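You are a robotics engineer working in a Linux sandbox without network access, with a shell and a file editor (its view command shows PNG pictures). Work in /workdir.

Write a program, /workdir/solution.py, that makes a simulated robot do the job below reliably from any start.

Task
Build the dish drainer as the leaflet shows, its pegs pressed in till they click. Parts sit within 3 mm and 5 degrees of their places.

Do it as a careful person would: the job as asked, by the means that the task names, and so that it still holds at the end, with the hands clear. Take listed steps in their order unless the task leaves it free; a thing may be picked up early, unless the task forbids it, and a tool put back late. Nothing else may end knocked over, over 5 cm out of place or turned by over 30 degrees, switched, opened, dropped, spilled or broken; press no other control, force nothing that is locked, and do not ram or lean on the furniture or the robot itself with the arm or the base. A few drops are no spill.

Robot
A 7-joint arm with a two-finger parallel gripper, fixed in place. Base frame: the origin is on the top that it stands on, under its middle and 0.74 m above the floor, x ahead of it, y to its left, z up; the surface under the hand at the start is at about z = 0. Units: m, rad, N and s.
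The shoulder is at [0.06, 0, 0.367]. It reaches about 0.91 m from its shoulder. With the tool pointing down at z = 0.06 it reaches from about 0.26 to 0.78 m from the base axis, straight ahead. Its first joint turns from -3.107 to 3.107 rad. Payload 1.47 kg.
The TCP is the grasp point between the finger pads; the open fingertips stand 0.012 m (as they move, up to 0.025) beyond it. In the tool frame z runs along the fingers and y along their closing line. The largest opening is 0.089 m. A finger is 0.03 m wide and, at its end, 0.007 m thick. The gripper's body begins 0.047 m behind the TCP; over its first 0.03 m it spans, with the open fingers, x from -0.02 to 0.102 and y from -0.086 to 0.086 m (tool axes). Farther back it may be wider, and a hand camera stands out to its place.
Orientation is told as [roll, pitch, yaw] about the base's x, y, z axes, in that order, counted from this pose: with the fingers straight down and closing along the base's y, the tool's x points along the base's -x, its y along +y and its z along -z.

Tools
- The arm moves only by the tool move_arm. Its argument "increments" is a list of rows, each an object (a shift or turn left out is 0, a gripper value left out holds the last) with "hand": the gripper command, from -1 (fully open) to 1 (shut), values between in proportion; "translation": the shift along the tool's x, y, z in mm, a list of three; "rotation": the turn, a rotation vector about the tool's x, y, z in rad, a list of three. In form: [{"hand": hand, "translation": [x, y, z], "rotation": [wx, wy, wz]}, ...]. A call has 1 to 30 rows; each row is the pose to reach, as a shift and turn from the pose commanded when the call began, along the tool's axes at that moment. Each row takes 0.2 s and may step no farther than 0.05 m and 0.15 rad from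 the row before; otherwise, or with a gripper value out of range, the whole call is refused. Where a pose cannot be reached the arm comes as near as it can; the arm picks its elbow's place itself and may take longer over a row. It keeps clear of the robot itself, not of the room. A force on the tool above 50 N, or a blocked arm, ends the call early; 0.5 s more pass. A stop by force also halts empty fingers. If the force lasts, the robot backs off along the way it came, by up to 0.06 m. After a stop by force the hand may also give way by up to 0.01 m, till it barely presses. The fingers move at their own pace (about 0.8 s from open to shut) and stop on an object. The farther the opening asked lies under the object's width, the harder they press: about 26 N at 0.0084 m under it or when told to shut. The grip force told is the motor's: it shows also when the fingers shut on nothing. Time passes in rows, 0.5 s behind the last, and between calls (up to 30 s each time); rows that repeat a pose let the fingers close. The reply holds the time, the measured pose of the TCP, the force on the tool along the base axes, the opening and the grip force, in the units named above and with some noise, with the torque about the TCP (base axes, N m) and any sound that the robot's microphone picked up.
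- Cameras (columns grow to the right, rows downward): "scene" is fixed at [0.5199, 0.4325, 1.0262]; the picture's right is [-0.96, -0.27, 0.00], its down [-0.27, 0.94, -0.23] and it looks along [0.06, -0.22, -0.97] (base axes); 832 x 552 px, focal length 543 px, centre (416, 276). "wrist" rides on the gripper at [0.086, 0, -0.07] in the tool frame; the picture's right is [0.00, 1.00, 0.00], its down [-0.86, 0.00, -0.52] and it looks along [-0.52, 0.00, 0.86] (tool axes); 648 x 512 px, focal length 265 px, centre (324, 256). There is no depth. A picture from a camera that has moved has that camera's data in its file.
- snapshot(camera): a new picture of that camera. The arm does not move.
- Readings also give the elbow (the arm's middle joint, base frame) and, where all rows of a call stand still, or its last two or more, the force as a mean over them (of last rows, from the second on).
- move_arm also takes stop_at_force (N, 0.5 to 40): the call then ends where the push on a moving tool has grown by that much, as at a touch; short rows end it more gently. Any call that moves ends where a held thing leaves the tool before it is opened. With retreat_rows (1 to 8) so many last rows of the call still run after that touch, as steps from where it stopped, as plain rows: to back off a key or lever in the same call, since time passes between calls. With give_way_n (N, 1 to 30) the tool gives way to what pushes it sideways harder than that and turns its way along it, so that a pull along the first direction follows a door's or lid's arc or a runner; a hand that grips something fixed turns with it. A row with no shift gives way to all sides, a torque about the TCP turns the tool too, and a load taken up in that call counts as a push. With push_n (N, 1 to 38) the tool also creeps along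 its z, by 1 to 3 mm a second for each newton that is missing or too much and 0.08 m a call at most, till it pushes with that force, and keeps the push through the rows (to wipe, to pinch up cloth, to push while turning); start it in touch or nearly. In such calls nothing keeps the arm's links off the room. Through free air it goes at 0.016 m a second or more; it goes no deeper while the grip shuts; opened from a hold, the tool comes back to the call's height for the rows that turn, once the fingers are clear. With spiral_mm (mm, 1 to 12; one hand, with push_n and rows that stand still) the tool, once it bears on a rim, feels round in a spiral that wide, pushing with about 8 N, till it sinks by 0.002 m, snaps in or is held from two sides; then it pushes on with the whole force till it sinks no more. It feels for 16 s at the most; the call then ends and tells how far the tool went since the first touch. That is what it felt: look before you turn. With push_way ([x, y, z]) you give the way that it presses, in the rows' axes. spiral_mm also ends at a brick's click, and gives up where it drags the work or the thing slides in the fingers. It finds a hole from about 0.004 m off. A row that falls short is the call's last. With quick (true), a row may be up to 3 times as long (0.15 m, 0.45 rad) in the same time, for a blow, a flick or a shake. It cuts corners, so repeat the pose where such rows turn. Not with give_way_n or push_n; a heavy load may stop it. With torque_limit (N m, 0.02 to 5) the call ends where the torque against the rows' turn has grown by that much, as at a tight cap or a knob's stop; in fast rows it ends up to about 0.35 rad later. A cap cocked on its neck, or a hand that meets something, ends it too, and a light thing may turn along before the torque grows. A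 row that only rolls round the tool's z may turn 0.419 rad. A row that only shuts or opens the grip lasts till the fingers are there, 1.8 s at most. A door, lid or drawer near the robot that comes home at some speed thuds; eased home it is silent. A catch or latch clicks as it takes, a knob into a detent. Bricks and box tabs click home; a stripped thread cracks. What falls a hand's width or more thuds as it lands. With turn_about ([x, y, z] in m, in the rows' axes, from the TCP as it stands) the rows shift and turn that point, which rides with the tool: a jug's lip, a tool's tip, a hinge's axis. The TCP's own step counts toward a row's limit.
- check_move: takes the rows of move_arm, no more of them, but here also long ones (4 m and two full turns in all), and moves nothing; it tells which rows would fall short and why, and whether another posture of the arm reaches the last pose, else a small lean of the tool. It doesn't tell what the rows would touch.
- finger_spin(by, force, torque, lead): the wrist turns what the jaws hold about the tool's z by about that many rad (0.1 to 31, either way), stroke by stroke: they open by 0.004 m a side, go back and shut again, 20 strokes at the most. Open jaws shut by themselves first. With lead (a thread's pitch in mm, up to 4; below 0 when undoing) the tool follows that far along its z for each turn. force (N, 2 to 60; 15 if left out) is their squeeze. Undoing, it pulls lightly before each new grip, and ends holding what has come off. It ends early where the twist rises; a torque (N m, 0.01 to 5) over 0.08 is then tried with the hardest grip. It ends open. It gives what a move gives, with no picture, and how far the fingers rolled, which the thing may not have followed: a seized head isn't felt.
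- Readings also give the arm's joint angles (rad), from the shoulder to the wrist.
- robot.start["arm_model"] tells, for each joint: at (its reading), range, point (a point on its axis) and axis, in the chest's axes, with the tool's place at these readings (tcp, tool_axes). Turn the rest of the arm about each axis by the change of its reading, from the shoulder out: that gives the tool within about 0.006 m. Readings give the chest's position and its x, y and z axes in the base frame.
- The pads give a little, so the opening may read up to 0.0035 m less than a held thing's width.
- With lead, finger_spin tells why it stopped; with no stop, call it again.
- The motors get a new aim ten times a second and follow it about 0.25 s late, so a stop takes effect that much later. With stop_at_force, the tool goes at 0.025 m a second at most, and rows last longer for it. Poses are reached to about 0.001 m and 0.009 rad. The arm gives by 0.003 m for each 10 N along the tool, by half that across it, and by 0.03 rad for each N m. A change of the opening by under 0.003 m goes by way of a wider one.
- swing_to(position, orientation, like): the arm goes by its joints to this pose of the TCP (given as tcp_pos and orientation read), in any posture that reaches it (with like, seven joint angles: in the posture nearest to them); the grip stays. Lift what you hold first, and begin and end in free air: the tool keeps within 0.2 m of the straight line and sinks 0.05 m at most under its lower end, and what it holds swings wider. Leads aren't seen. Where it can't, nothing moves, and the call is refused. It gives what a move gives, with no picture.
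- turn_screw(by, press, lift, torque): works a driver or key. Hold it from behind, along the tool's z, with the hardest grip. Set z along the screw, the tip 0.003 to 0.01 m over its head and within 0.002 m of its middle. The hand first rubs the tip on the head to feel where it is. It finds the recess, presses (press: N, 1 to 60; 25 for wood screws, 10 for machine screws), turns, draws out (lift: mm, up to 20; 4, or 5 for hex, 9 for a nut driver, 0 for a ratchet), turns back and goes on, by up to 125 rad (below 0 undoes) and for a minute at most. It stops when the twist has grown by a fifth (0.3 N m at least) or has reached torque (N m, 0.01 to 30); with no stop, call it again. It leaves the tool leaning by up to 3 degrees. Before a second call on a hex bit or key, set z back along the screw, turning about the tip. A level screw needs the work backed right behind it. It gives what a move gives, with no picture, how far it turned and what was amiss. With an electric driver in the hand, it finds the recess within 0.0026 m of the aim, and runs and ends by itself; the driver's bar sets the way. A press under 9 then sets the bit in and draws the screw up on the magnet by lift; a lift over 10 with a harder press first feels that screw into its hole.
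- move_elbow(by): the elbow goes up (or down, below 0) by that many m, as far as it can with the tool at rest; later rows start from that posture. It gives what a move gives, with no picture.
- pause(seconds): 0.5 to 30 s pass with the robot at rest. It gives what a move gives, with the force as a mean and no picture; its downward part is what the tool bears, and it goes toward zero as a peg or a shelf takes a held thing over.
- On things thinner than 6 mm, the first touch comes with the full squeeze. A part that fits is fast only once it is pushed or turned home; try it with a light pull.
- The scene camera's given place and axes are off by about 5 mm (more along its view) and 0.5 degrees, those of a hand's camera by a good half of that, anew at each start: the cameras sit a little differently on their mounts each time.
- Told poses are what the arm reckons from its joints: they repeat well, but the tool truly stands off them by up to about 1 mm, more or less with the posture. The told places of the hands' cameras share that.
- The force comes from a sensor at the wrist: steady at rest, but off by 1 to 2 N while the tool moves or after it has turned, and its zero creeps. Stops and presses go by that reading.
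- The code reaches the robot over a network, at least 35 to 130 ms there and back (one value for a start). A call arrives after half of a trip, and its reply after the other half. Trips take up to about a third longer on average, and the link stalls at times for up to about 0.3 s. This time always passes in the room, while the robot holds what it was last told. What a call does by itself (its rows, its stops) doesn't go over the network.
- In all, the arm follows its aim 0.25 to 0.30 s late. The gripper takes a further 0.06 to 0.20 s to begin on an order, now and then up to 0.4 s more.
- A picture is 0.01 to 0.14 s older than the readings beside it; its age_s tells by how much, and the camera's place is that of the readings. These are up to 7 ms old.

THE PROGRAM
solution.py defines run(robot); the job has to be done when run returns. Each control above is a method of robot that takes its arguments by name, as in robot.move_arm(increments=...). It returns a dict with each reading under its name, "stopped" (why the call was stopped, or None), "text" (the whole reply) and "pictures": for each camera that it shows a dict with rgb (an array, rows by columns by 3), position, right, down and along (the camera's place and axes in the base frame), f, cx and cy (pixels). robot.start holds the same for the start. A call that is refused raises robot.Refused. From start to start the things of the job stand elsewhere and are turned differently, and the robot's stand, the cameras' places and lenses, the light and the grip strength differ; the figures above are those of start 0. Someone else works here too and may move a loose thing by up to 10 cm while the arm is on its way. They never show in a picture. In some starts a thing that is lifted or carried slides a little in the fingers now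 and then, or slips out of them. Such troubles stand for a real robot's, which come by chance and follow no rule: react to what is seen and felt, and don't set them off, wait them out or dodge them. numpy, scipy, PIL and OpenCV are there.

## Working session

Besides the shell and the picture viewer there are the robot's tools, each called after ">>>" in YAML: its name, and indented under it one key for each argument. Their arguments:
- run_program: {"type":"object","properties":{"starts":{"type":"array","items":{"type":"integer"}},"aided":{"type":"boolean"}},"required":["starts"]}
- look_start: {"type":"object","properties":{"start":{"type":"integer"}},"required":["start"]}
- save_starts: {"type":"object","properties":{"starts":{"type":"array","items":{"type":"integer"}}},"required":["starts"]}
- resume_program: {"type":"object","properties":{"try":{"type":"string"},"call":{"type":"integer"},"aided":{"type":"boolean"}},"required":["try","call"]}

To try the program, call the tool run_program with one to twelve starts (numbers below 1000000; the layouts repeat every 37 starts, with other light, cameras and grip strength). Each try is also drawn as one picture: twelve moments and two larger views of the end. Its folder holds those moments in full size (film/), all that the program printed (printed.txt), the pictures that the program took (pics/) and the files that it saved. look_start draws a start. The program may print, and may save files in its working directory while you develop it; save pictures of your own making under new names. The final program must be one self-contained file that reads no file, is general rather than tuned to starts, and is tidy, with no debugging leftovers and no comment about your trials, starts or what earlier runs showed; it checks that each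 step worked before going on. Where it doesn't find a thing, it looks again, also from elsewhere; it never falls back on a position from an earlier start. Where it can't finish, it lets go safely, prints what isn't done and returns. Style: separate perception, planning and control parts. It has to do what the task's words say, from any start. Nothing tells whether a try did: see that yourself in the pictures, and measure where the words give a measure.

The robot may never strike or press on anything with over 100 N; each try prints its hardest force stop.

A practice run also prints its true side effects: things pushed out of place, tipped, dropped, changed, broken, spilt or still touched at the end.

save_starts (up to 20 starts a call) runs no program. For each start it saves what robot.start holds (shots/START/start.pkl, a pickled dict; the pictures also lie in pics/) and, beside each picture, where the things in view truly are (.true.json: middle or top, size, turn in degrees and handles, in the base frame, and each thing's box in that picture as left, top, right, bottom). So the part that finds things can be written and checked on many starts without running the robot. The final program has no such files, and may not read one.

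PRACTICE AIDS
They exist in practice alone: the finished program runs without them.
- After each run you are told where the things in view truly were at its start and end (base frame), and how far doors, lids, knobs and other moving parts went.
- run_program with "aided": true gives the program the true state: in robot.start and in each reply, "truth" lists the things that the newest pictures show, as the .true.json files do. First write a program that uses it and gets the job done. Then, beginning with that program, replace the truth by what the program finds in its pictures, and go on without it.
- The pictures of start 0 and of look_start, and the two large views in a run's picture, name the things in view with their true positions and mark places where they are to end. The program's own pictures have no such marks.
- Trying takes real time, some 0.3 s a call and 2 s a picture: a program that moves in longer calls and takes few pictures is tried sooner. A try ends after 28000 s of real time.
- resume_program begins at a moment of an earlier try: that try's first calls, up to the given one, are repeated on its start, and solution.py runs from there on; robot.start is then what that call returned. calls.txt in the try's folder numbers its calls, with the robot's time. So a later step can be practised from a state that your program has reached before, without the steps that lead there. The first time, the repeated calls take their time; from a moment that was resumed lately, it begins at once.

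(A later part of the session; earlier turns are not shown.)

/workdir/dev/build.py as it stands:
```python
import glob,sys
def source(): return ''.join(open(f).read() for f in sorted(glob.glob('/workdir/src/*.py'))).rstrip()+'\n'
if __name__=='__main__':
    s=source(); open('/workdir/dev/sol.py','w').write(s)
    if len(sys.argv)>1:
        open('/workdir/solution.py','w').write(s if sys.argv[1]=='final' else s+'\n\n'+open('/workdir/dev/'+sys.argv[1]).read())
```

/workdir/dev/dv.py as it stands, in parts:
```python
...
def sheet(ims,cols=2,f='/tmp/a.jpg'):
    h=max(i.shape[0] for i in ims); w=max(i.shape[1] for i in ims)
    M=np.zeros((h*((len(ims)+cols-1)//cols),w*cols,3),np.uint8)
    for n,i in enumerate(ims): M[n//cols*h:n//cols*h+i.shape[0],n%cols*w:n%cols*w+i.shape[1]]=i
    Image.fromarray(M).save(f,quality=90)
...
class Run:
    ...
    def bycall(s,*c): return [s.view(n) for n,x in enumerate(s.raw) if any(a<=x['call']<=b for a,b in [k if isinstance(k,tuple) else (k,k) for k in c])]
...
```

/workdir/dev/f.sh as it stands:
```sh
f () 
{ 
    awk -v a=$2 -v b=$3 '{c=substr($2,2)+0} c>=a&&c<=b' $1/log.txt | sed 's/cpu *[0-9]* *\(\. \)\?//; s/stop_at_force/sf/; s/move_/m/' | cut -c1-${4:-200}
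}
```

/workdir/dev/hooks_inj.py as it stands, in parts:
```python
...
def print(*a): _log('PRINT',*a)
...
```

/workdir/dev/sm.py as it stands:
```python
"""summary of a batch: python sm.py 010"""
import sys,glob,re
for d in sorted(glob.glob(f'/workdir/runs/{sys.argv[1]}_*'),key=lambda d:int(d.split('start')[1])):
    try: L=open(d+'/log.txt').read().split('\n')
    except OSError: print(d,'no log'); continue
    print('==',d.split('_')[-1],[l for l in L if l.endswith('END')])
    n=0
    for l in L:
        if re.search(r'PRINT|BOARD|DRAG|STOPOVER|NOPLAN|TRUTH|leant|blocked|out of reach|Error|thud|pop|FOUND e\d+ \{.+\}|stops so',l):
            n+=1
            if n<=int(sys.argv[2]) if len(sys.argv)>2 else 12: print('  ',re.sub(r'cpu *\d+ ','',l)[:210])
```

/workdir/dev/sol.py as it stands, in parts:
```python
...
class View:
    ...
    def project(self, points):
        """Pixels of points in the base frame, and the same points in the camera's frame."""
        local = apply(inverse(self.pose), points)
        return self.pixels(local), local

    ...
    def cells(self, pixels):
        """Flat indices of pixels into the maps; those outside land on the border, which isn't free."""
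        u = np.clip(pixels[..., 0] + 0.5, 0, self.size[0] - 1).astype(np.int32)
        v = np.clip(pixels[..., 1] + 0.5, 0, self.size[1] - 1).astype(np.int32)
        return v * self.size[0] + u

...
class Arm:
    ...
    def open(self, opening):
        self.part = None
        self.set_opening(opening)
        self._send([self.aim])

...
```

>>> run_program:
  starts: [74,75,76,77,78,79]
  aided: true

```text
start 74: the program ran to its end; ended at 570 s after 376 calls; force stops 0; side effects: none; picture: runs/022_start74/film.png
truly, at the start (base frame, m): slotted rail middle [0.33, 0.13, 0.022], turned -90.0 degrees; slotted rail middle [0.272, 0.13, 0.022], turned -90.0 degrees; plate fin middle [0.87, 0.145, 0.048], turned -180.0 degrees; plate fin middle [0.836, 0.145, 0.048], turned -180.0 degrees; plate fin middle [0.802, 0.145, 0.048], turned -180.0 degrees; plate fin middle [0.768, 0.145, 0.048], turned -180.0 degrees; plate fin middle [0.734, 0.145, 0.048], turned -180.0 degrees; cutlery pot middle [0.198, 0.105, 0.056], turned -180.0 degrees; cup peg middle [0.43, 0.282, 0.054], turned -180.0 degrees; cup peg middle [0.372, 0.282, 0.054], turned -180.0 degrees; cup peg middle [0.314, 0.282, 0.054], turned -180.0 degrees; cup peg middle [0.256, 0.282, 0.054], turned -180.0 degrees; cup peg middle [0.198, 0.282, 0.054], turned -180.0 degrees
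truly, at the end (base frame, m): slotted rail middle [0.571, 0.058, 0.037], turned -180.0 degrees; slotted rail middle [0.57, 0.139, 0.037], turned 0.0 degrees; plate fin middle [0.638, 0.099, 0.066], turned -180.0 degrees; plate fin middle [0.605, 0.099, 0.066], turned -180.0 degrees; plate fin middle [0.571, 0.099, 0.066], turned -180.0 degrees; plate fin middle [0.537, 0.099, 0.066], turned 180.0 degrees; plate fin middle [0.503, 0.099, 0.066], turned 180.0 degrees; cutlery pot middle [0.421, 0.09, 0.071], turned -165.0 degrees; cup peg middle [0.414, 0.204, 0.069], turned 177.0 degrees; cup peg middle [0.647, 0.204, 0.07], turned 150.0 degrees; cup peg middle [0.589, 0.204, 0.069], turned 141.0 degrees; cup peg middle [0.53, 0.204, 0.069], turned 151.0 degrees; cup peg middle [0.473, 0.205, 0.069], turned 152.0 degrees; drainer base middle [0.53, 0.13, 0.024], turned -180.0 degrees; grey work board middle [0.53, 0.165, 0.016], turned -180.0 degrees; dish drainer leaflet middle [0.487, -0.188, 0.133], turned 167.0 degrees

start 75: the program ran to its end; ended at 1704 s after 820 calls; force stops 0; side effects: rack peg1 on the floor; picture: runs/022_start75/film.png
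truly, at the start (base frame, m): slotted rail middle [0.33, 0.08, 0.022], turned -90.0 degrees; slotted rail middle [0.272, 0.08, 0.022], turned -90.0 degrees; plate fin middle [0.87, 0.095, 0.048], turned -180.0 degrees; plate fin middle [0.836, 0.095, 0.048], turned -180.0 degrees; plate fin middle [0.802, 0.095, 0.048], turned -180.0 degrees; plate fin middle [0.768, 0.095, 0.048], turned -180.0 degrees; plate fin middle [0.734, 0.095, 0.048], turned -180.0 degrees; cutlery pot middle [0.198, 0.055, 0.056], turned -180.0 degrees; cup peg middle [0.43, 0.232, 0.054], turned -180.0 degrees; cup peg middle [0.372, 0.232, 0.054], turned -180.0 degrees; cup peg middle [0.314, 0.232, 0.054], turned -180.0 degrees; cup peg middle [0.256, 0.232, 0.054], turned -180.0 degrees; cup peg middle [0.198, 0.232, 0.054], turned -180.0 degrees; drainer base middle [0.53, 0.08, 0.024], turned -180.0 degrees; grey work board middle [0.53, 0.115, 0.016], turned -180.0 degrees; dish drainer leaflet middle [0.418, -0.243, 0.133], turned -177.0 degrees
truly, at the end (base frame, m): slotted rail middle [0.57, 0.008, 0.037], turned 180.0 degrees; slotted rail middle [0.57, 0.089, 0.037], turned 0.0 degrees; plate fin middle [0.638, 0.049, 0.066], turned 180.0 degrees; plate fin middle [0.604, 0.049, 0.066], turned 180.0 degrees; plate fin middle [0.57, 0.049, 0.066], turned 180.0 degrees; plate fin middle [0.536, 0.049, 0.066], turned 180.0 degrees; plate fin middle [0.502, 0.049, 0.066], turned 180.0 degrees; cutlery pot middle [0.42, 0.04, 0.071], turned 140.0 degrees; cup peg middle [0.647, 0.154, 0.069], turned 164.0 degrees; cup peg middle [0.283, 0.455, -0.732], turned -168.0 degrees; cup peg middle [0.588, 0.154, 0.069], turned 149.0 degrees; cup peg middle [0.415, 0.154, 0.069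], turned 174.0 degrees; cup peg middle [0.53, 0.154, 0.069], turned 136.0 degrees; drainer base middle [0.53, 0.08, 0.024], turned -180.0 degrees; grey work board middle [0.53, 0.115, 0.016], turned -180.0 degrees

start 76: the program ran to its end; ended at 2030 s after 936 calls; force stops 0; side effects: none; picture: runs/022_start76/film.png
truly, at the start (base frame, m): slotted rail middle [0.33, -0.02, 0.022], turned -90.0 degrees; slotted rail middle [0.494, 0.187, 0.014], turned 177.0 degrees; plate fin middle [0.87, -0.005, 0.048], turned -180.0 degrees; plate fin middle [0.836, -0.005, 0.048], turned -180.0 degrees; plate fin middle [0.802, -0.005, 0.048], turned -180.0 degrees; plate fin middle [0.768, -0.005, 0.048], turned -180.0 degrees; plate fin middle [0.734, -0.005, 0.048], turned -180.0 degrees; cutlery pot middle [0.269, -0.094, 0.056], turned 66.0 degrees; cup peg middle [0.43, 0.132, 0.054], turned -180.0 degrees; cup peg middle [0.372, 0.132, 0.054], turned -180.0 degrees; cup peg middle [0.314, 0.132, 0.054], turned -180.0 degrees; cup peg middle [0.256, 0.132, 0.054], turned -180.0 degrees; cup peg middle [0.198, 0.132, 0.054], turned -180.0 degrees; dish drainer leaflet middle [0.514, -0.286, 0.133], turned 175.0 degrees; drainer base middle [0.53, -0.02, 0.024], turned -180.0 degrees; grey work board middle [0.53, 0.015, 0.016], turned -180.0 degrees
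truly, at the end (base frame, m): slotted rail middle [0.571, -0.012, 0.037], turned 0.0 degrees; slotted rail middle [0.57, -0.092, 0.037], turned -180.0 degrees; plate fin middle [0.639, -0.052, 0.066], turned 180.0 degrees; plate fin middle [0.605, -0.052, 0.066], turned 180.0 degrees; plate fin middle [0.571, -0.052, 0.066], turned 180.0 degrees; plate fin middle [0.537, -0.051, 0.066], turned 180.0 degrees; plate fin middle [0.502, -0.052, 0.066], turned 180.0 degrees; cutlery pot middle [0.421, -0.06, 0.071], turned 81.0 degrees; cup peg middle [0.408, 0.104, 0.015], turned 113.0 degrees; cup peg middle [0.646, 0.054, 0.069], turned 150.0 degrees; cup peg middle [0.324, 0.188, 0.012], turned -178.0 degrees; cup peg middle [0.589, 0.054, 0.069], turned 150.0 degrees; cup peg middle [0.53, 0.054, 0.069], turned 150.0 degrees; drainer base middle [0.53, -0.02, 0.024], turned -180.0 degrees; dish drainer leaflet middle [0.514, -0.286, 0.133], turned 175.0 degrees; grey work board middle [0.53, 0.015, 0.016], turned -180.0 degrees

start 77: the program ran to its end; ended at 660 s after 434 calls; force stops 0; side effects: none; picture: runs/022_start77/film.png
truly, at the start (base frame, m): slotted rail middle [0.33, 0.03, 0.022], turned -90.0 degrees; slotted rail middle [0.272, 0.03, 0.022], turned -90.0 degrees; plate fin middle [0.87, 0.045, 0.048], turned -180.0 degrees; plate fin middle [0.836, 0.045, 0.048], turned -180.0 degrees; plate fin middle [0.802, 0.045, 0.048], turned -180.0 degrees; plate fin middle [0.768, 0.045, 0.048], turned -180.0 degrees; plate fin middle [0.734, 0.045, 0.048], turned -180.0 degrees; cutlery pot middle [0.198, 0.005, 0.056], turned -180.0 degrees; cup peg middle [0.43, 0.182, 0.054], turned -180.0 degrees; cup peg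 middle [0.372, 0.182, 0.054], turned -180.0 degrees; cup peg middle [0.314, 0.182, 0.054], turned -180.0 degrees; cup peg middle [0.256, 0.182, 0.054], turned -180.0 degrees; cup peg middle [0.198, 0.182, 0.054], turned -180.0 degrees; dish drainer leaflet middle [0.542, -0.231, 0.133], turned 172.0 degrees; drainer base middle [0.53, 0.03, 0.024], turned -180.0 degrees; grey work board middle [0.53, 0.065, 0.016], turned -180.0 degrees
truly, at the end (base frame, m): slotted rail middle [0.57, -0.042, 0.037], turned 0.0 degrees; slotted rail middle [0.57, 0.038, 0.037], turned 0.0 degrees; plate fin middle [0.931, 0.04, 0.008], turned 180.0 degrees; plate fin middle [0.604, -0.001, 0.066], turned -180.0 degrees; plate fin middle [0.57, -0.001, 0.066], turned -180.0 degrees; plate fin middle [0.536, -0.001, 0.066], turned -180.0 degrees; plate fin middle [0.502, -0.001, 0.066], turned -180.0 degrees; cutlery pot middle [0.198, 0.005, 0.056], turned -180.0 degrees; cup peg middle [0.43, 0.182, 0.054], turned -180.0 degrees; cup peg middle [0.372, 0.182, 0.054], turned -180.0 degrees; cup peg middle [0.314, 0.182, 0.054], turned -180.0 degrees; cup peg middle [0.256, 0.182, 0.054], turned -180.0 degrees; cup peg middle [0.198, 0.182, 0.054], turned -180.0 degrees; drainer base middle [0.53, 0.03, 0.024], turned -180.0 degrees; grey work board middle [0.53, 0.065, 0.016], turned -180.0 degrees; dish drainer leaflet middle [0.542, -0.231, 0.133], turned 172.0 degrees

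start 78: the program ran to its end; ended at 985 s after 553 calls; force stops 0; side effects: none; picture: runs/022_start78/film.png
truly, at the start (base frame, m): slotted rail middle [0.33, 0.03, 0.022], turned -90.0 degrees; slotted rail middle [0.272, 0.03, 0.022], turned -90.0 degrees; plate fin middle [0.87, 0.045, 0.048], turned -180.0 degrees; plate fin middle [0.836, 0.045, 0.048], turned -180.0 degrees; plate fin middle [0.802, 0.045, 0.048], turned -180.0 degrees; plate fin middle [0.768, 0.045, 0.048], turned -180.0 degrees; plate fin middle [0.734, 0.045, 0.048], turned -180.0 degrees; cutlery pot middle [0.198, 0.005, 0.056], turned -180.0 degrees; cup peg middle [0.43, 0.182, 0.054], turned -180.0 degrees; cup peg middle [0.372, 0.182, 0.054], turned -180.0 degrees; cup peg middle [0.314, 0.182, 0.054], turned -180.0 degrees; cup peg middle [0.256, 0.182, 0.054], turned -180.0 degrees; cup peg middle [0.198, 0.182, 0.054], turned -180.0 degrees; drainer base middle [0.53, 0.03, 0.024], turned -180.0 degrees; grey work board middle [0.53, 0.065, 0.016], turned -180.0 degrees; dish drainer leaflet middle [0.454, -0.208, 0.133], turned -179.0 degrees
truly, at the end (base frame, m): slotted rail middle [0.57, -0.042, 0.037], turned -180.0 degrees; slotted rail middle [0.57, 0.039, 0.037], turned 0.0 degrees; plate fin middle [0.638, -0.001, 0.066], turned -180.0 degrees; plate fin middle [0.604, -0.001, 0.066], turned -180.0 degrees; plate fin middle [0.57, -0.001, 0.066], turned -180.0 degrees; plate fin middle [0.536, -0.001, 0.066], turned -180.0 degrees; plate fin middle [0.502, -0.001, 0.066], turned -180.0 degrees; cutlery pot middle [0.421, -0.011, 0.071], turned 135.0 degrees; cup peg middle [0.552, 0.083, 0.039], turned 139.0 degrees; cup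 peg middle [0.646, 0.104, 0.069], turned 164.0 degrees; cup peg middle [0.479, 0.086, 0.031], turned 131.0 degrees; cup peg middle [0.531, 0.104, 0.069], turned 150.0 degrees; cup peg middle [0.472, 0.104, 0.069], turned 150.0 degrees; drainer base middle [0.53, 0.03, 0.024], turned -180.0 degrees; grey work board middle [0.53, 0.065, 0.016], turned -180.0 degrees; dish drainer leaflet middle [0.454, -0.208, 0.133], turned -179.0 degrees

start 79: the program ran to its end; ended at 1744 s after 765 calls; force stops 0; side effects: rack peg3 on the floor; picture: runs/022_start79/film.png
truly, at the start (base frame, m): slotted rail middle [0.33, 0.03, 0.022], turned -90.0 degrees; slotted rail middle [0.272, 0.03, 0.022], turned -90.0 degrees; plate fin middle [0.87, 0.045, 0.048], turned -180.0 degrees; plate fin middle [0.836, 0.045, 0.048], turned -180.0 degrees; plate fin middle [0.802, 0.045, 0.048], turned -180.0 degrees; plate fin middle [0.768, 0.045, 0.048], turned -180.0 degrees; plate fin middle [0.734, 0.045, 0.048], turned -180.0 degrees; cutlery pot middle [0.198, 0.005, 0.056], turned -180.0 degrees; cup peg middle [0.43, 0.182, 0.054], turned -180.0 degrees; cup peg middle [0.372, 0.182, 0.054], turned -180.0 degrees; cup peg middle [0.314, 0.182, 0.054], turned -180.0 degrees; cup peg middle [0.256, 0.182, 0.054], turned -180.0 degrees; cup peg middle [0.198, 0.182, 0.054], turned -180.0 degrees; grey work board middle [0.53, 0.065, 0.016], turned -180.0 degrees; drainer base middle [0.53, 0.03, 0.024], turned -180.0 degrees
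truly, at the end (base frame, m): slotted rail middle [0.57, -0.041, 0.037], turned 180.0 degrees; slotted rail middle [0.57, 0.039, 0.037], turned 0.0 degrees; plate fin middle [0.638, -0.001, 0.066], turned 180.0 degrees; plate fin middle [0.604, -0.001, 0.066], turned 180.0 degrees; plate fin middle [0.57, -0.001, 0.066], turned -180.0 degrees; plate fin middle [0.536, -0.001, 0.066], turned 180.0 degrees; plate fin middle [0.502, -0.001, 0.066], turned 180.0 degrees; cutlery pot middle [0.421, -0.009, 0.071], turned 135.0 degrees; cup peg middle [0.465, 0.226, 0.014], turned 170.0 degrees; cup peg middle [0.647, 0.104, 0.069], turned 163.0 degrees; cup peg middle [0.589, 0.104, 0.069], turned 163.0 degrees; cup peg middle [-0.257, 0.508, -0.732], turned 81.0 degrees; cup peg middle [0.531, 0.104, 0.069], turned 136.0 degrees; drainer base middle [0.53, 0.03, 0.024], turned -180.0 degrees; grey work board middle [0.53, 0.065, 0.016], turned -180.0 degrees; dish drainer leaflet middle [0.528, -0.273, 0.133], turned 179.0 degrees
```

```bash
cd /workdir; python3 dev/sm.py 022 22 | cut -c1-190
```

```text
== start74 ['570.1 c376 cpu 85 END']
   252.1 c162 PRINT Looking again: INJECTED drop of pot at row 1 [0.218, 0.107, 0.09].
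   259.5 c167 TRUTH elsewhere cutlery pot [0.225, 0.102, 0.056] -180.0 0
   328.6 c212 PRINT Looking again: INJECTED drop of peg at row 12 [0.645, 0.207, 0.116].
   334.9 c217 TRUTH elsewhere cup peg [0.648, 0.211, 0.081] 164.0 10
   440.0 c284 PRINT Looking again: INJECTED drop of peg at row 0 [0.316, 0.285, 0.088].
   447.0 c290 TRUTH elsewhere cup peg [0.319, 0.288, 0.054] 177.0 12
   570.1 c376 PRINT The drainer is built.
== start75 ['1704.0 c820 cpu686 END']
   262.1 c164 PRINT Looking again: INJECTED drop of pot at row 14 [0.335, 0.042, 0.107].
   269.5 c169 TRUTH elsewhere cutlery pot [0.337, 0.056, 0.056] 154.0 0
   364.0 c234 PRINT Looking again: INJECTED drop of peg at row 11 [0.585, 0.152, 0.117].
   365.0 c235    . move_ 1  [0.5768, 0.1379, 0.1541] F [0.0, 0.1, 0.0] w 0.0532 0.1 q3 0.23 heard: thud, thud lag [0.1, -0.2, 0.5]
   371.0 c239 TRUTH elsewhere cup peg [0.283, 0.455, -0.732] -168.0 89
   394.3 c257 FOUND e62 {'peg': 1}
   433.3 c273 FOUND e63 {'peg': 1}
   512.3 c306 PRINT Looking again: INJECTED drop of peg at row 13 [0.528, 0.159, 0.117].
   519.3 c311 TRUTH elsewhere cup peg [0.528, 0.155, 0.081] 158.0 3
   540.8 c329 FOUND e73 {'peg': 1}
   584.5 c345 FOUND e74 {'peg': 1}
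   669.6 c385 PRINT Looking again: a peg can't be found.
   699.6 c409 FOUND e89 {'peg': 1}
   737.8 c425 FOUND e90 {'peg': 1}
   737.8 c425 PRINT Looking again: a peg can't be found.
   794.9 c449 FOUND e93 {'peg': 1}
   833.1 c465 FOUND e94 {'peg': 1}
   833.1 c465 PRINT Looking again: a peg can't be found.
   891.5 c488 FOUND e97 {'peg': 1}
   932.1 c504 FOUND e98 {'peg': 1}
   932.1 c504 PRINT Looking again: a peg can't be found.
   986.9 c527 FOUND e101 {'peg': 1}
== start76 ['2030.0 c936 cpu946 END']
    67.0 c28 TRUTH elsewhere slotted rail [0.34, 0.009, 0.022] -89.0 0
    88.5 c43 TRUTH elsewhere slotted rail [0.539, -0.092, 0.044] 0.0 4
    88.5 c43 PRINT Looking again: the rail doesn't look seated.
   367.1 c222 PRINT Looking again: INJECTED drop of peg at row 1 [0.448, 0.124, 0.103].
   374.5 c227 TRUTH elsewhere cup peg [0.407, 0.103, 0.016] 111.0 89
   450.4 c275 PRINT Looking again: INJECTED drop of peg at row 0 [0.317, 0.133, 0.087].
   459.4 c281 TRUTH elsewhere cup peg [0.324, 0.188, 0.012] -178.0 98
   481.2 c299 FOUND e70 {'peg': 1}
   522.9 c315 FOUND e71 {'peg': 1}
   592.5 c343 PRINT Looking again: the fingers didn't close on the peg.
   624.8 c367 FOUND e81 {'peg': 1}
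   667.2 c383 FOUND e82 {'peg': 1}
   710.3 c393 PRINT Looking again: the fingers didn't close on the peg.
   742.2 c416 FOUND e86 {'peg': 1}
   783.2 c433 FOUND e87 {'peg': 1}
   825.0 c442 PRINT Looking again: the fingers didn't close on the peg.
   856.8 c465 FOUND e91 {'peg': 1}
   899.7 c481 FOUND e92 {'peg': 1}
   957.8 c501 PRINT Looking again: no loose peg can be taken.
   989.8 c525 FOUND e101 {'peg': 1}
   1029.7 c541 FOUND e102 {'peg': 1}
   1029.7 c541 PRINT Looking again: no loose peg can be taken.
== start77 ['660.5 c434 cpu127 END']
    61.5 c32 PRINT Looking again: the rail slipped out of the fingers.
    69.8 c37 TRUTH elsewhere slotted rail [0.33, 0.03, 0.022] -90.0 0
   272.6 c174 PRINT Looking again: the fin slipped out of the fingers.
   280.4 c179 TRUTH elsewhere plate fin [0.931, 0.04, 0.008] 180.0 82
   303.2 c197 PRINT Looking again: no loose fin can be taken.
   353.0 c221 PRINT Looking again: no loose fin can be taken.
   386.4 c245 PRINT Looking again: no loose fin can be taken.
   420.3 c269 PRINT Looking again: no loose fin can be taken.
   453.5 c292 PRINT Looking again: no loose fin can be taken.
   485.0 c315 PRINT Looking again: no loose fin can be taken.
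   516.4 c338 PRINT Looking again: no loose fin can be taken.
   551.7 c363 PRINT Looking again: no loose fin can be taken.
   586.6 c386 PRINT Looking again: no loose fin can be taken.
   619.8 c409 PRINT Looking again: no loose fin can be taken.
   652.9 c432 PRINT Looking again: no loose fin can be taken.
   660.5 c434 PRINT Not done, still to be seated: 1 x fin, 1 x pot, 5 x peg.
== start78 ['985.4 c553 cpu267 END']
   279.5 c177 PRINT Looking again: INJECTED drop of peg at row 7 [0.578, 0.127, 0.116].
   286.4 c182 TRUTH elsewhere cup peg [0.552, 0.083, 0.04] 139.0 102
   372.6 c230 PRINT Looking again: INJECTED drop of peg at row 8 [0.484, 0.123, 0.119].
   379.8 c235 TRUTH elsewhere cup peg [0.479, 0.086, 0.031] 131.0 89
   492.1 c293 PRINT Looking again: no loose peg can be taken.
   526.7 c318 PRINT Looking again: no loose peg can be taken.
   582.4 c341 PRINT Looking again: no loose peg can be taken.
   633.5 c364 PRINT Looking again: no loose peg can be taken.
   683.6 c387 PRINT Looking again: no loose peg can be taken.
   719.6 c410 PRINT Looking again: no loose peg can be taken.
   756.7 c434 PRINT Looking again: no loose peg can be taken.
   812.2 c457 PRINT Looking again: no loose peg can be taken.
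   850.9 c481 PRINT Looking again: no loose peg can be taken.
   888.5 c504 PRINT Looking again: no loose peg can be taken.
   927.1 c528 PRINT Looking again: no loose peg can be taken.
   963.5 c551 PRINT Looking again: no loose peg can be taken.
   985.4 c553 PRINT Not done, still to be seated: 2 x peg.
== start79 ['1744.4 c765 cpu1074 END']
   267.4 c179 PRINT Looking again: INJECTED drop of peg at row 1 [0.455, 0.175, 0.104].
   273.8 c184 TRUTH elsewhere cup peg [0.465, 0.226, 0.014] 170.0 99
   295.8 c202 FOUND e52 {'peg': 1}
   338.6 c218 FOUND e53 {'peg': 1}
   439.9 c268    . move_ 12  [0.2977, 0.1802, 0.1396] F [0.0, -0.1, -0.2] w 0.0442 0.1 q3 -0.108 heard: thud, thud
   439.9 c268 PRINT Looking again: INJECTED drop of peg at row 1 [0.282, 0.177, 0.103].
   440.9 c269    . move_ 1  [0.2977, 0.1802, 0.1396] F [0.1, -0.1, -0.2] w 0.0541 0.1 q3 -0.108 heard: thud lag [0.3, 0.6, 0.2]
   446.9 c273 TRUTH elsewhere cup peg [-0.257, 0.508, -0.732] 81.0 89
   469.2 c291 FOUND e69 {'peg': 2}
   513.8 c308 FOUND e70 {'peg': 2}
   571.7 c328 PRINT Looking again: a peg can't be found.
   603.0 c352 FOUND e79 {'peg': 2}
   650.9 c368 FOUND e80 {'peg': 2}
   650.9 c368 PRINT Looking again: a peg can't be found.
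   709.8 c391 FOUND e83 {'peg': 2}
   759.0 c407 FOUND e84 {'peg': 2}
   759.0 c407 PRINT Looking again: a peg can't be found.
   817.4 c430 FOUND e87 {'peg': 2}
   864.4 c446 FOUND e88 {'peg': 2}
   864.4 c446 PRINT Looking again: a peg can't be found.
   921.9 c469 FOUND e91 {'peg': 2}
   964.8 c485 FOUND e92 {'peg': 2}
```

```bash
cd /workdir/runs; python3 - <<'E'
import glob,re,collections
lifts=collections.Counter(); n=0
for d in sorted(glob.glob('01[0-9]_*')+glob.glob('02*_*')):
    try: L=open(d+'/log.txt').read().split('\n')
    except OSError: continue
    n+=1; plan=''
    for i,l in enumerate(L):
        if 'PLAN' in l: plan=l
        m=re.search(r'INSERT True (\w+)',l)
        if m: lifts[m[1]]+=1
        if 'slipped out' in l or 'left the tool' in l:
            t=[x for x in L[i:i+14] if 'TRUTH' in x]
            print(d,re.sub(r'cpu *\d+ ','',l)[:150] if 'left' in l else l.split('again:')[1],'|',plan.split('PLAN')[1][:75] if 'PRINT' in l else '',t[0].split('elsewhere')[1] if t and 'PRINT' in l else '')
print(n,lifts)
E
. ../dev/f.sh; f 022_start77 160 176 250;  f 022_start77 28 33 250
```

```text
252.2 c160 m 1  [0.6053, -0.0008, 0.1095] F [0.1, 0.2, 0.2] w 0.0179 0.1 q3 0.049 lag [-0.1, 0.0, 0.0]
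253.4 c161 m 3  [0.6057, -0.001, 0.1516] F [0.0, 0.1, 0.2] w 0.0179 0.1 q3 0.056 lag [0.0, 0.1, 0.1]
254.4 c162 m 1  [0.6055, -0.0009, 0.1665] F [-0.3, 0.0, -0.2] w 0.0179 0.1 q3 0.059 lag [-0.2, 0.2, 0.0]
255.5 c163 swing 0  [0.656, -0.001, 0.1665] F [-0.1, -0.3, 0.1] w 0.0179 0.0 q3 0.021 lag [0.3, 0.1, 0.0]
255.5 c164 REFIT e39 refitted base 0.61 d [0.2, 0.1, -0.1] [0.0, 0.0, 0.1] err [0.2, -0.3, -1.5] tilt 0.0/0
255.5 c164 REFIT e40 check_seated fin 0.80 d [-0.2, -0.2, -0.6] [0.2, -0.3, 0.0] err [-0.0, -0.5, -1.2] tilt 0.3/0
255.5 c164 PLAN e41 fin [870.0, 45.0, 48.0] hold [0.0, 0.0, 70.0] depth 24 cant -26 open 29 pick (270, [-0.0, -26.0]) place (270, [0.0, 0.0]) 
258.9 c165 m 1  [0.6556, -0.0007, 0.1665] F [-0.2, 0.3, 0.4] w 0.0288 0.0 q3 0.021 lag [-0.1, 0.4, 0.0]
260.4 c166 swing 0  [0.8463, 0.0461, 0.1663] F [-0.4, 0.5, 0.2] w 0.0288 0.0 q3 0.002 lag [0.3, 0.8, -0.2]
261.4 c167 m 2  [0.8465, 0.0456, 0.123] F [-0.2, 0.3, 0.5] w 0.0288 0.0 q3 0.002 lag [0.5, 0.3, 0.4]
261.4 c168 REFIT e42 check_before_taking fin 0.71 d [0.1, -0.0, -0.6] [0.4, -0.2, 0.3] err [0.1, -0.2, -0.5] tilt 0.2/0
262.7 c169 m 2  [0.8512, 0.0447, 0.1117] F [-0.2, 0.0, -0.2] w 0.0288 0.0 q3 0.014 lag [0.0, -0.0, 0.5]
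264.7 c170 m 7 {'sf': 8} [0.8643, 0.045, 0.0838] F [0.0, 0.1, 0.6] w 0.0288 0.0 q3 0.017 lag [-0.1, 0.2, 0.0]
266.5 c171 m 1  [0.8639, 0.045, 0.0842] F [-2.5, -0.1, 1.3] w 0.0163 7.2 q3 0.019 lag [-0.5, 0.2, 0.4]
267.5 c172 m 2 {'sf': 8} [0.8628, 0.0447, 0.0916] F [-2.7, 0.3, -1.4] w 0.0157 6.0 q3 0.019 lag [-1.6, -0.1, -1.2]
269.4 c173 m 4 {'sf': 12} [0.8642, 0.0447, 0.1119] F [0.0, 0.0, -0.1] w 0.0029 0.1 q3 0.019 lag [-0.2, -0.1, 0.1]
272.6 c174 m 12  [0.6382, -0.001, 0.1456] F [0.1, 0.0, 0.0] w 0.0 16.3 q3 0.044
272.6 c174 PRINT Looking again: the fin slipped out of the fingers.
273.8 c175 m 1  [0.6381, -0.0009, 0.1453] F [0.3, 0.1, -0.1] w 0.0179 0.1 q3 0.044 lag [-0.1, 0.2, -0.1]
276.2 c176 m 9 {'sf': 20} [0.638, -0.0008, 0.1905] F [0.0, 0.2, 0.1] w 0.0179 0.1 q3 0.051 lag [-0.2, 0.3, 0.1]
 55.3 c28 REFIT e2 check_before_taking rail 0.77 d [0.3, -0.4, -0.1] [-0.2, -0.1, -0.0] err [0.0, -0.4, -0.3] tilt 0.2/0
 56.6 c29 m 2  [0.3301, 0.0296, 0.0659] F [-0.5, -0.4, -0.6] w 0.0378 0.1 q3 -0.01 lag [-0.1, 0.1, -0.8]
 58.4 c30 m 6 {'sf': 8} [0.3307, 0.0294, 0.0395] F [0.0, 0.2, 0.0] w 0.0378 0.1 q3 0.0 lag [0.5, -0.1, 0.0]
 59.6 c31 m 1  [0.3306, 0.0295, 0.0396] F [-0.2, 1.1, 0.7] w 0.0221 19.8 q3 0.0 lag [0.4, 0.0, 0.1]
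 61.5 c32 m 6 {'sf': 12} [0.3301, 0.0295, 0.0673] F [0.3, 0.1, 0.3] w 0.0 16.2 q3 -0.007
 61.5 c32 PRINT Looking again: the rail slipped out of the fingers.
 62.7 c33 m 1  [0.3303, 0.0295, 0.0673] F [-0.2, -0.3, 0.1] w 0.0339 0.0 q3 -0.007 lag [0.1, 0.0, -0.2]Traceback (most recent call last):
  File "<stdin>", line 13, in <module>
IndexError: list index out of range
```

```bash
cd /workdir/runs; cat > ../dev/slips.py <<'E'
import glob,re,collections,sys
lifts=collections.Counter(); n=0
for d in sorted(sum([glob.glob(p) for p in sys.argv[1:]],[])):
    try: L=open(d+'/log.txt').read().split('\n')
    except OSError: continue
    n+=1; plan='PLAN'
    for i,l in enumerate(L):
        if 'PLAN' in l: plan=l
        m=re.search(r'INSERT True (\w+)',l)
        if m: lifts[m[1]]+=1
        if 'slipped out' in l:
            t=[x for x in L[i:i+14] if 'TRUTH' in x]
            print(d,plan.split('PLAN')[1][:72],'|',re.sub(r'.*move_','',L[i-1])[:48],'|',t[0].split('elsewhere')[1] if t else '')
        elif 'left the tool' in l: print(d,'   left',re.sub(r'.*move_','',l)[:100])
print(n,lifts)
E
python3 ../dev/slips.py '00[89]_*' '01*_*' '02*_*'
```

```text
009_start0    left  17  [0.353, 0.167, 0.0931] F [1.1, 0.3, -0.3] w 0.0 18.6 q [-2.15, 2.67, -0.76, 0.4, 2.14] stopped 
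009_start0  e6 rail [271.0, 130.0, 21.0] hold [51.0, 0.0, 31.0] depth 22 cant 0 ope |  17  [0.353, 0.167, 0.0931] F [1.1, 0.3, -0.3] w | 
010_start12  e10 rail [336.0, -18.0, 22.0] hold [0.0, 0.0, 31.0] depth 22 cant 0 ope |  6 {'stop_at_force': 35} [0.3362, -0.0178, 0.066 | 
010_start22    left  13  [0.796, 0.1315, 0.1571] F [0.3, 0.4, 0.5] w 0.0 21.6 q3 0.002 stopped in row 7: the held thing 
010_start22  e26 fin [871.0, 144.0, 47.0] hold [0.0, 0.0, 79.0] depth 15 cant -29 op |  13  [0.796, 0.1315, 0.1571] F [0.3, 0.4, 0.5] w |  plate fin [0.934, 0.145, 0.008] -180.0 83
010_start3    left  6 {'stop_at_force': 35} [0.8604, 0.044, 0.1215] F [-0.1, 0.0, 0.1] w 0.0 22.7 q3 0.009 stopped in r
010_start3  e26 fin [867.0, 44.0, 47.0] hold [0.0, 0.0, 79.0] depth 15 cant -23 ope |  6 {'stop_at_force': 35} [0.8604, 0.044, 0.1215] |  plate fin [0.866, 0.041, 0.048] 180.0 0
010_start5  e31 fin [868.0, 44.0, 48.0] hold [0.0, 0.0, 79.0] depth 15 cant -23 ope |  6 {'stop_at_force': 35} [0.8563, 0.043, 0.1228] |  plate fin [0.862, 0.043, 0.048] 180.0 0
010_start6    left  13  [0.3666, 0.0409, 0.1453] F [0.4, -0.6, 0.1] w 0.0 20.2 q3 -0.086 stopped in row 11: the held th
010_start6  e75 pot [178.0, 53.0, 55.0] hold [-0.0, -0.0, 73.0] depth 44 cant 0 ope |  13  [0.3666, 0.0409, 0.1453] F [0.4, -0.6, 0.1] |  cutlery pot [0.238, 0.043, 0.056] -179.0 0
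010_start8    left  13  [0.7364, 0.0819, 0.15] F [0.0, -0.9, 0.4] w 0.0 22.5 q3 0.037 stopped in row 7: the held thing 
010_start8  e18 fin [801.0, 95.0, 47.0] hold [0.0, 0.0, 73.0] depth 21 cant -8 open |  13  [0.7364, 0.0819, 0.15] F [0.0, -0.9, 0.4] w |  plate fin [0.813, 0.095, 0.063] 180.0 0
011_start42    left  4 {'stop_at_force': 15} [0.8637, 0.046, 0.1211] F [0.0, 0.1, -0.6] w 0.0065 27.6 q3 0.002 stopped i
011_start42  e37 fin [871.0, 46.0, 45.0] hold [0.0, 0.0, 79.0] depth 15 cant -23 ope |  4 {'stop_at_force': 15} [0.8637, 0.046, 0.1211] |  plate fin [0.848, 0.048, 0.035] 20.0 90
011_start48    left  4 {'stop_at_force': 15} [0.8005, 0.0442, 0.1107] F [-0.6, 0.2, 2.7] w 0.0059 26.7 q3 0.045 stopped 
011_start48  e25 fin [803.0, 44.0, 46.0] hold [0.0, 0.0, 73.0] depth 21 cant -8 open |  4 {'stop_at_force': 15} [0.8005, 0.0442, 0.1107 |  plate fin [0.779, 0.045, 0.035] 25.0 90
013_start42    left  4 {'stop_at_force': 12} [0.8323, 0.0456, 0.1181] F [-0.6, -0.1, 2.7] w 0.0061 27.2 q3 0.01 stopped 
013_start42  e49 fin [838.0, 50.0, 54.0] hold [0.0, 0.0, 73.0] depth 21 cant -12 ope |  4 {'stop_at_force': 12} [0.8323, 0.0456, 0.1181 |  plate fin [0.816, 0.043, 0.035] 23.0 90
013_start47    left  14  [0.6973, 0.0327, 0.1839] F [-0.3, 1.7, 1.8] w 0.0 22.9 q3 -0.042 heard: thud stopped in row 12:
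013_start48    left  4 {'stop_at_force': 12} [0.801, 0.0441, 0.1109] F [-0.6, -0.5, 2.7] w 0.0059 27.2 q3 0.024 stopped 
013_start48  e25 fin [802.0, 45.0, 45.0] hold [0.0, 0.0, 73.0] depth 21 cant -8 open |  4 {'stop_at_force': 12} [0.801, 0.0441, 0.1109] |  plate fin [0.779, 0.045, 0.035] 26.0 90
015_start13  e49 fin [870.0, -6.0, 47.0] hold [0.0, 0.0, 79.0] depth 15 cant 23 open |  4 {'stop_at_force': 12} [0.8636, -0.0043, 0.119 |  plate fin [0.87, -0.005, 0.048] 180.0 0
015_start5    left  12  [0.5829, 0.0149, 0.1392] F [0.1, -0.4, -0.5] w 0.0 17.0 q3 0.003 stopped in row 9: the held thi
015_start5  e13 fin [734.0, 45.0, 47.0] hold [0.0, 0.0, 64.0] depth 30 cant 0 open  |  2  [0.5841, 0.0156, 0.1394] F [-0.1, -0.2, -0.1 |  plate fin [0.645, 0.019, 0.054] -159.0 90
020_start62    left  12  [0.6151, 0.0639, 0.1396] F [0.2, 0.3, 0.0] w 0.0 16.2 q3 0.028 stopped in row 9: the held thing
020_start62  e21 fin [767.0, 94.0, 47.0] hold [0.0, 0.0, 64.0] depth 30 cant 0 open  |  2  [0.6159, 0.0642, 0.1395] F [0.3, 0.4, -0.2]  |  plate fin [0.637, 0.066, 0.054] -165.0 90
020_start67  e11 rail [599.0, 175.0, 18.0] hold [0.0, 27.0, 14.0] depth 9 cant 0 ope |  6 {'stop_at_force': 12} [0.5995, 0.1752, 0.0735 |  slotted rail [0.599, 0.177, 0.019] -179.0 90
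022_start77  e1 rail [330.0, 30.0, 22.0] hold [0.0, 0.0, 31.0] depth 22 cant 0 open  |  6 {'stop_at_force': 12} [0.3301, 0.0295, 0.0673 |  slotted rail [0.33, 0.03, 0.022] -90.0 0
022_start77  e41 fin [870.0, 45.0, 48.0] hold [0.0, 0.0, 70.0] depth 24 cant -26 ope |  12  [0.6382, -0.001, 0.1456] F [0.1, 0.0, 0.0]  |  plate fin [0.931, 0.04, 0.008] 180.0 82
91 Counter({'fin': 281, 'peg': 198, 'rail': 115, 'pot': 42})
```

```bash
cd /workdir/runs; . ../dev/f.sh; f 022_start76 240 345 190 | grep -v "swing\| fin 0\.\| rail 0\.\| pot 0\.\| m [0-9]*  .*w 0.088" | tail -42 | grep -v "m [0-9]* .*INSERT" | tail -30; grep "PLAN.*peg\|TRUTH" 022_start76/log.txt | tail -9 | cut -c1-200
cd ../dev; cat > t1.py <<'E'
from dv import *
ims=[]
for name,calls,pts in (('022_start76',(299,315),[(0.407,0.103,0.016),(0.324,0.188,0.012)]),('022_start78',(294,318),[(0.552,0.083,0.04),(0.479,0.086,0.031)]),('022_start79',(184,218),[(0.465,0.226,0.014)])):
    R=Run(name); V=R.bycall(calls)
    for p in pts:
        def q(v):
            px,l=v.project(np.array(p)); return (l[2] if (px>70).all() and (px<v.size-[70,110]).all() and v.free[v.cells(px)] else 9)
        for v in sorted(V,key=q)[:2]:
            px=np.clip(v.project(np.array(p))[0],90,v.size-90).astype(int); ims.append(cv2.resize(v.raw[px[1]-80:px[1]+80,px[0]-80:px[0]+80],None,fx=1.8,fy=1.8,interpolation=cv2.INTER_CUBIC))
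sheet(ims,4)
E
./py t1.py
```

```text
558.2 c319 REFIT e73 check_before_taking peg 0.73 d [-0.2, -0.0, 0.2] [0.3, 0.3, -0.0] err [0.3, 0.1, -1.4] tilt 0.3/0
559.6 c320 m 2  [0.2656, 0.1368, 0.1415] F [0.4, -0.5, -0.1] w 0.0316 0.0 q3 0.003 lag [-0.7, -0.7, 0.1]
562.3 c321 m 10 {'sf': 8} [0.2573, 0.1327, 0.0926] F [-0.3, 0.2, -0.2] w 0.0316 0.1 q3 0.009 lag [-0.5, -0.4, 0.2]
563.5 c322 m 1  [0.2577, 0.1332, 0.0921] F [-0.1, -0.2, 0.0] w 0.0156 21.0 q3 0.009 lag [-0.1, 0.1, -0.3]
565.3 c323 m 6 {'sf': 12} [0.2581, 0.1329, 0.1206] F [0.0, -0.1, -0.5] w 0.0156 20.8 q3 0.01 lag [0.3, -0.2, 0.2]
569.6 c324 m 17  [0.5892, 0.0533, 0.1486] F [0.2, 0.2, -0.4] w 0.0156 20.8 q3 -0.209 lag [-0.1, -0.8, -0.4]
569.6 c325 HELD e74 peg 0.76 d [-0.7, 0.4, 0.2] err [0.4, 0.7, -1.2] tilt 0.2/0
569.6 c325 REFIT e75 refitted base 0.59 d [0.8, 0.1, 0.2] [0.0, 0.0, 0.1] err [1.0, 0.3, -1.5] tilt 0.0/0
571.0 c326 m 1  [0.5911, 0.0536, 0.1482] F [0.2, 0.5, 0.1] w 0.0156 21.1 q3 -0.209 lag [0.2, -0.1, -0.4]
573.4 c327 m 9 {'sf': 8} [0.5924, 0.0543, 0.1116] F [-1.1, -0.5, 7.0] w 0.0156 21.3 q3 -0.195 lag [1.5, 0.6, 4.2]
574.4 c328 m 2 {'sf': 13} [0.5917, 0.0537, 0.1072] F [0.9, 0.1, 6.8] w 0.0156 20.4 q3 -0.192 heard: snap lag [2.9, 0.7, 4.5]
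574.4 c328 INSERT True peg [1.3, -0.1, -0.8] clicked
575.3 c329 m 1  [0.5913, 0.0537, 0.1072] F [-0.8, -0.3, 0.9] w 0.0156 20.9 q3 -0.192 lag [-0.4, 0.0, -0.5]
576.5 c330 m 1  [0.5914, 0.0539, 0.1082] F [-0.2, -0.1, -0.3] w 0.0284 0.0 q3 -0.194 lag [-0.3, 0.2, 0.5]
578.1 c331 m 5  [0.6039, 0.0533, 0.1682] F [-0.3, 0.1, -0.1] w 0.0284 0.1 q3 -0.204 lag [-0.2, -0.2, -0.3]
579.1 c332 m 1  [0.6042, 0.0533, 0.1835] F [0.1, -0.1, 0.0] w 0.0284 0.0 q3 -0.206 lag [0.1, -0.2, 0.0]
580.2 c334 REFIT e76 refitted base 0.56 d [-1.0, -0.0, -0.2] [0.0, 0.0, -0.1] err [-0.0, 0.3, -1.7] tilt 0.0/0
580.2 c334 REFIT e77 check_seated peg 0.73 d [0.2, -0.4, -1.0] [-0.2, 0.7, 0.0] err [-0.7, -0.2, -2.1] tilt 0.7/1
580.2 c334 PLAN e78 peg [408.0, 104.0, 15.0] hold [-27.0, -7.0, 98.0] depth 15 cant 0 open 32 pick (204, [-3.0, -32.0]) place (240, [-52.0, 30.0]) 
582.4 c335 m 1  [0.6041, 0.1034, 0.1838] F [0.0, -0.4, 0.1] w 0.0312 0.1 q3 0.002 lag [0.1, -0.1, 0.3]
586.4 c337 m 3  [0.3395, 0.0948, 0.0716] F [0.2, 0.1, -0.2] w 0.0312 0.1 q3 0.323 lag [0.7, 0.4, 0.6]
586.4 c338 REFIT e79 check_before_taking peg 0.79 d [0.4, -0.6, 0.2] [0.7, 0.1, -0.0] err [1.4, 0.1, -0.6] tilt 88.9/89
587.7 c339 m 2  [0.3455, 0.0937, 0.0607] F [0.3, -0.3, 0.0] w 0.0312 0.1 q3 0.318 lag [0.2, -0.3, -0.3]
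589.4 c340 m 5 {'sf': 8} [0.3559, 0.0923, 0.0433] F [0.2, -0.1, -0.3] w 0.0312 0.0 q3 0.305 lag [-0.4, -0.8, -0.2]
590.5 c341 m 1 {'sf': 4} [0.3557, 0.0926, 0.0412] F [-0.3, 0.1, 1.2] w 0.0312 0.0 q3 0.307 stopped in row 1: FORCE lag [-0.6, -0.5, 0.0]
591.3 c342 m 1  [0.3567, 0.0926, 0.0423] F [-0.1, -0.3, -0.1] w 0.0312 0.2 q3 0.307 lag [0.4, -0.5, 0.3]
592.5 c343 m 1  [0.356, 0.0929, 0.0443] F [-2.5, 0.0, 6.9] w 0.0 16.1 q3 0.309 lag [-0.3, -0.2, 2.3]
592.5 c343 PRINT Looking again: the fingers didn't close on the peg.
594.2 c344 m 1  [0.3559, 0.0929, 0.0444] F [0.1, 0.1, 0.3] w 0.0281 0.2 q3 0.309 lag [-0.4, -0.2, 2.4]
596.6 c345 m 9 {'sf': 20} [0.3321, 0.0949, 0.0799] F [-0.1, 0.2, 0.0] w 0.0281 0.1 q3 0.339 lag [-0.3, -0.7, -0.2]
374.5 c227 cpu118 TRUTH elsewhere cup peg [0.407, 0.103, 0.016] 111.0 89
395.9 c245 cpu130 PLAN e61 peg [373.0, 132.0, 53.0] hold [0.0, 0.0, 85.0] depth 44 cant 0 open 32 pick (210, [0.0, 0.0]) place (180, [0.0, 0.0]) 
432.5 c265 cpu132 PLAN e67 peg [314.0, 132.0, 52.0] hold [0.0, 0.0, 85.0] depth 44 cant 0 open 32 pick (210, [0.0, -0.0]) place (180, [0.0, 0.0]) 
459.4 c281 cpu133 TRUTH elsewhere cup peg [0.324, 0.188, 0.012] -178.0 98
522.9 c315 cpu191 PLAN e72 peg [257.0, 132.0, 52.0] hold [1.0, 0.0, 85.0] depth 44 cant 0 open 32 pick (210, [-6.0, 10.0]) place (180, [0.0, 12.0]) 
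580.2 c334 cpu193 PLAN e78 peg [408.0, 104.0, 15.0] hold [-27.0, -7.0, 98.0] depth 15 cant 0 open 32 pick (204, [-3.0, -32.0]) place (240, [-52.0, 30.0]) 
667.2 c383 cpu249 PLAN e83 peg [409.0, 104.0, 15.0] hold [-27.0, -7.0, 98.0] depth 15 cant 0 open 32 pick (207, [-1.0, -32.0]) place (240, [-52.0, 30.0]) 
783.2 c433 cpu304 PLAN e88 peg [410.0, 103.0, 15.0] hold [-30.0, -8.0, 90.0] depth 15 cant 0 open 32 pick (204, [-8.0, -18.0]) place (255, [-72.0, 20.0]) 
899.7 c481 cpu362 PLAN e93 peg [199.0, 132.0, 53.0] hold [1.0, 1.0, 85.0] depth 44 cant 0 open 32 pick (225, [-16.0, 15.0]) place (195, [-6.0, 21.0]) 
```

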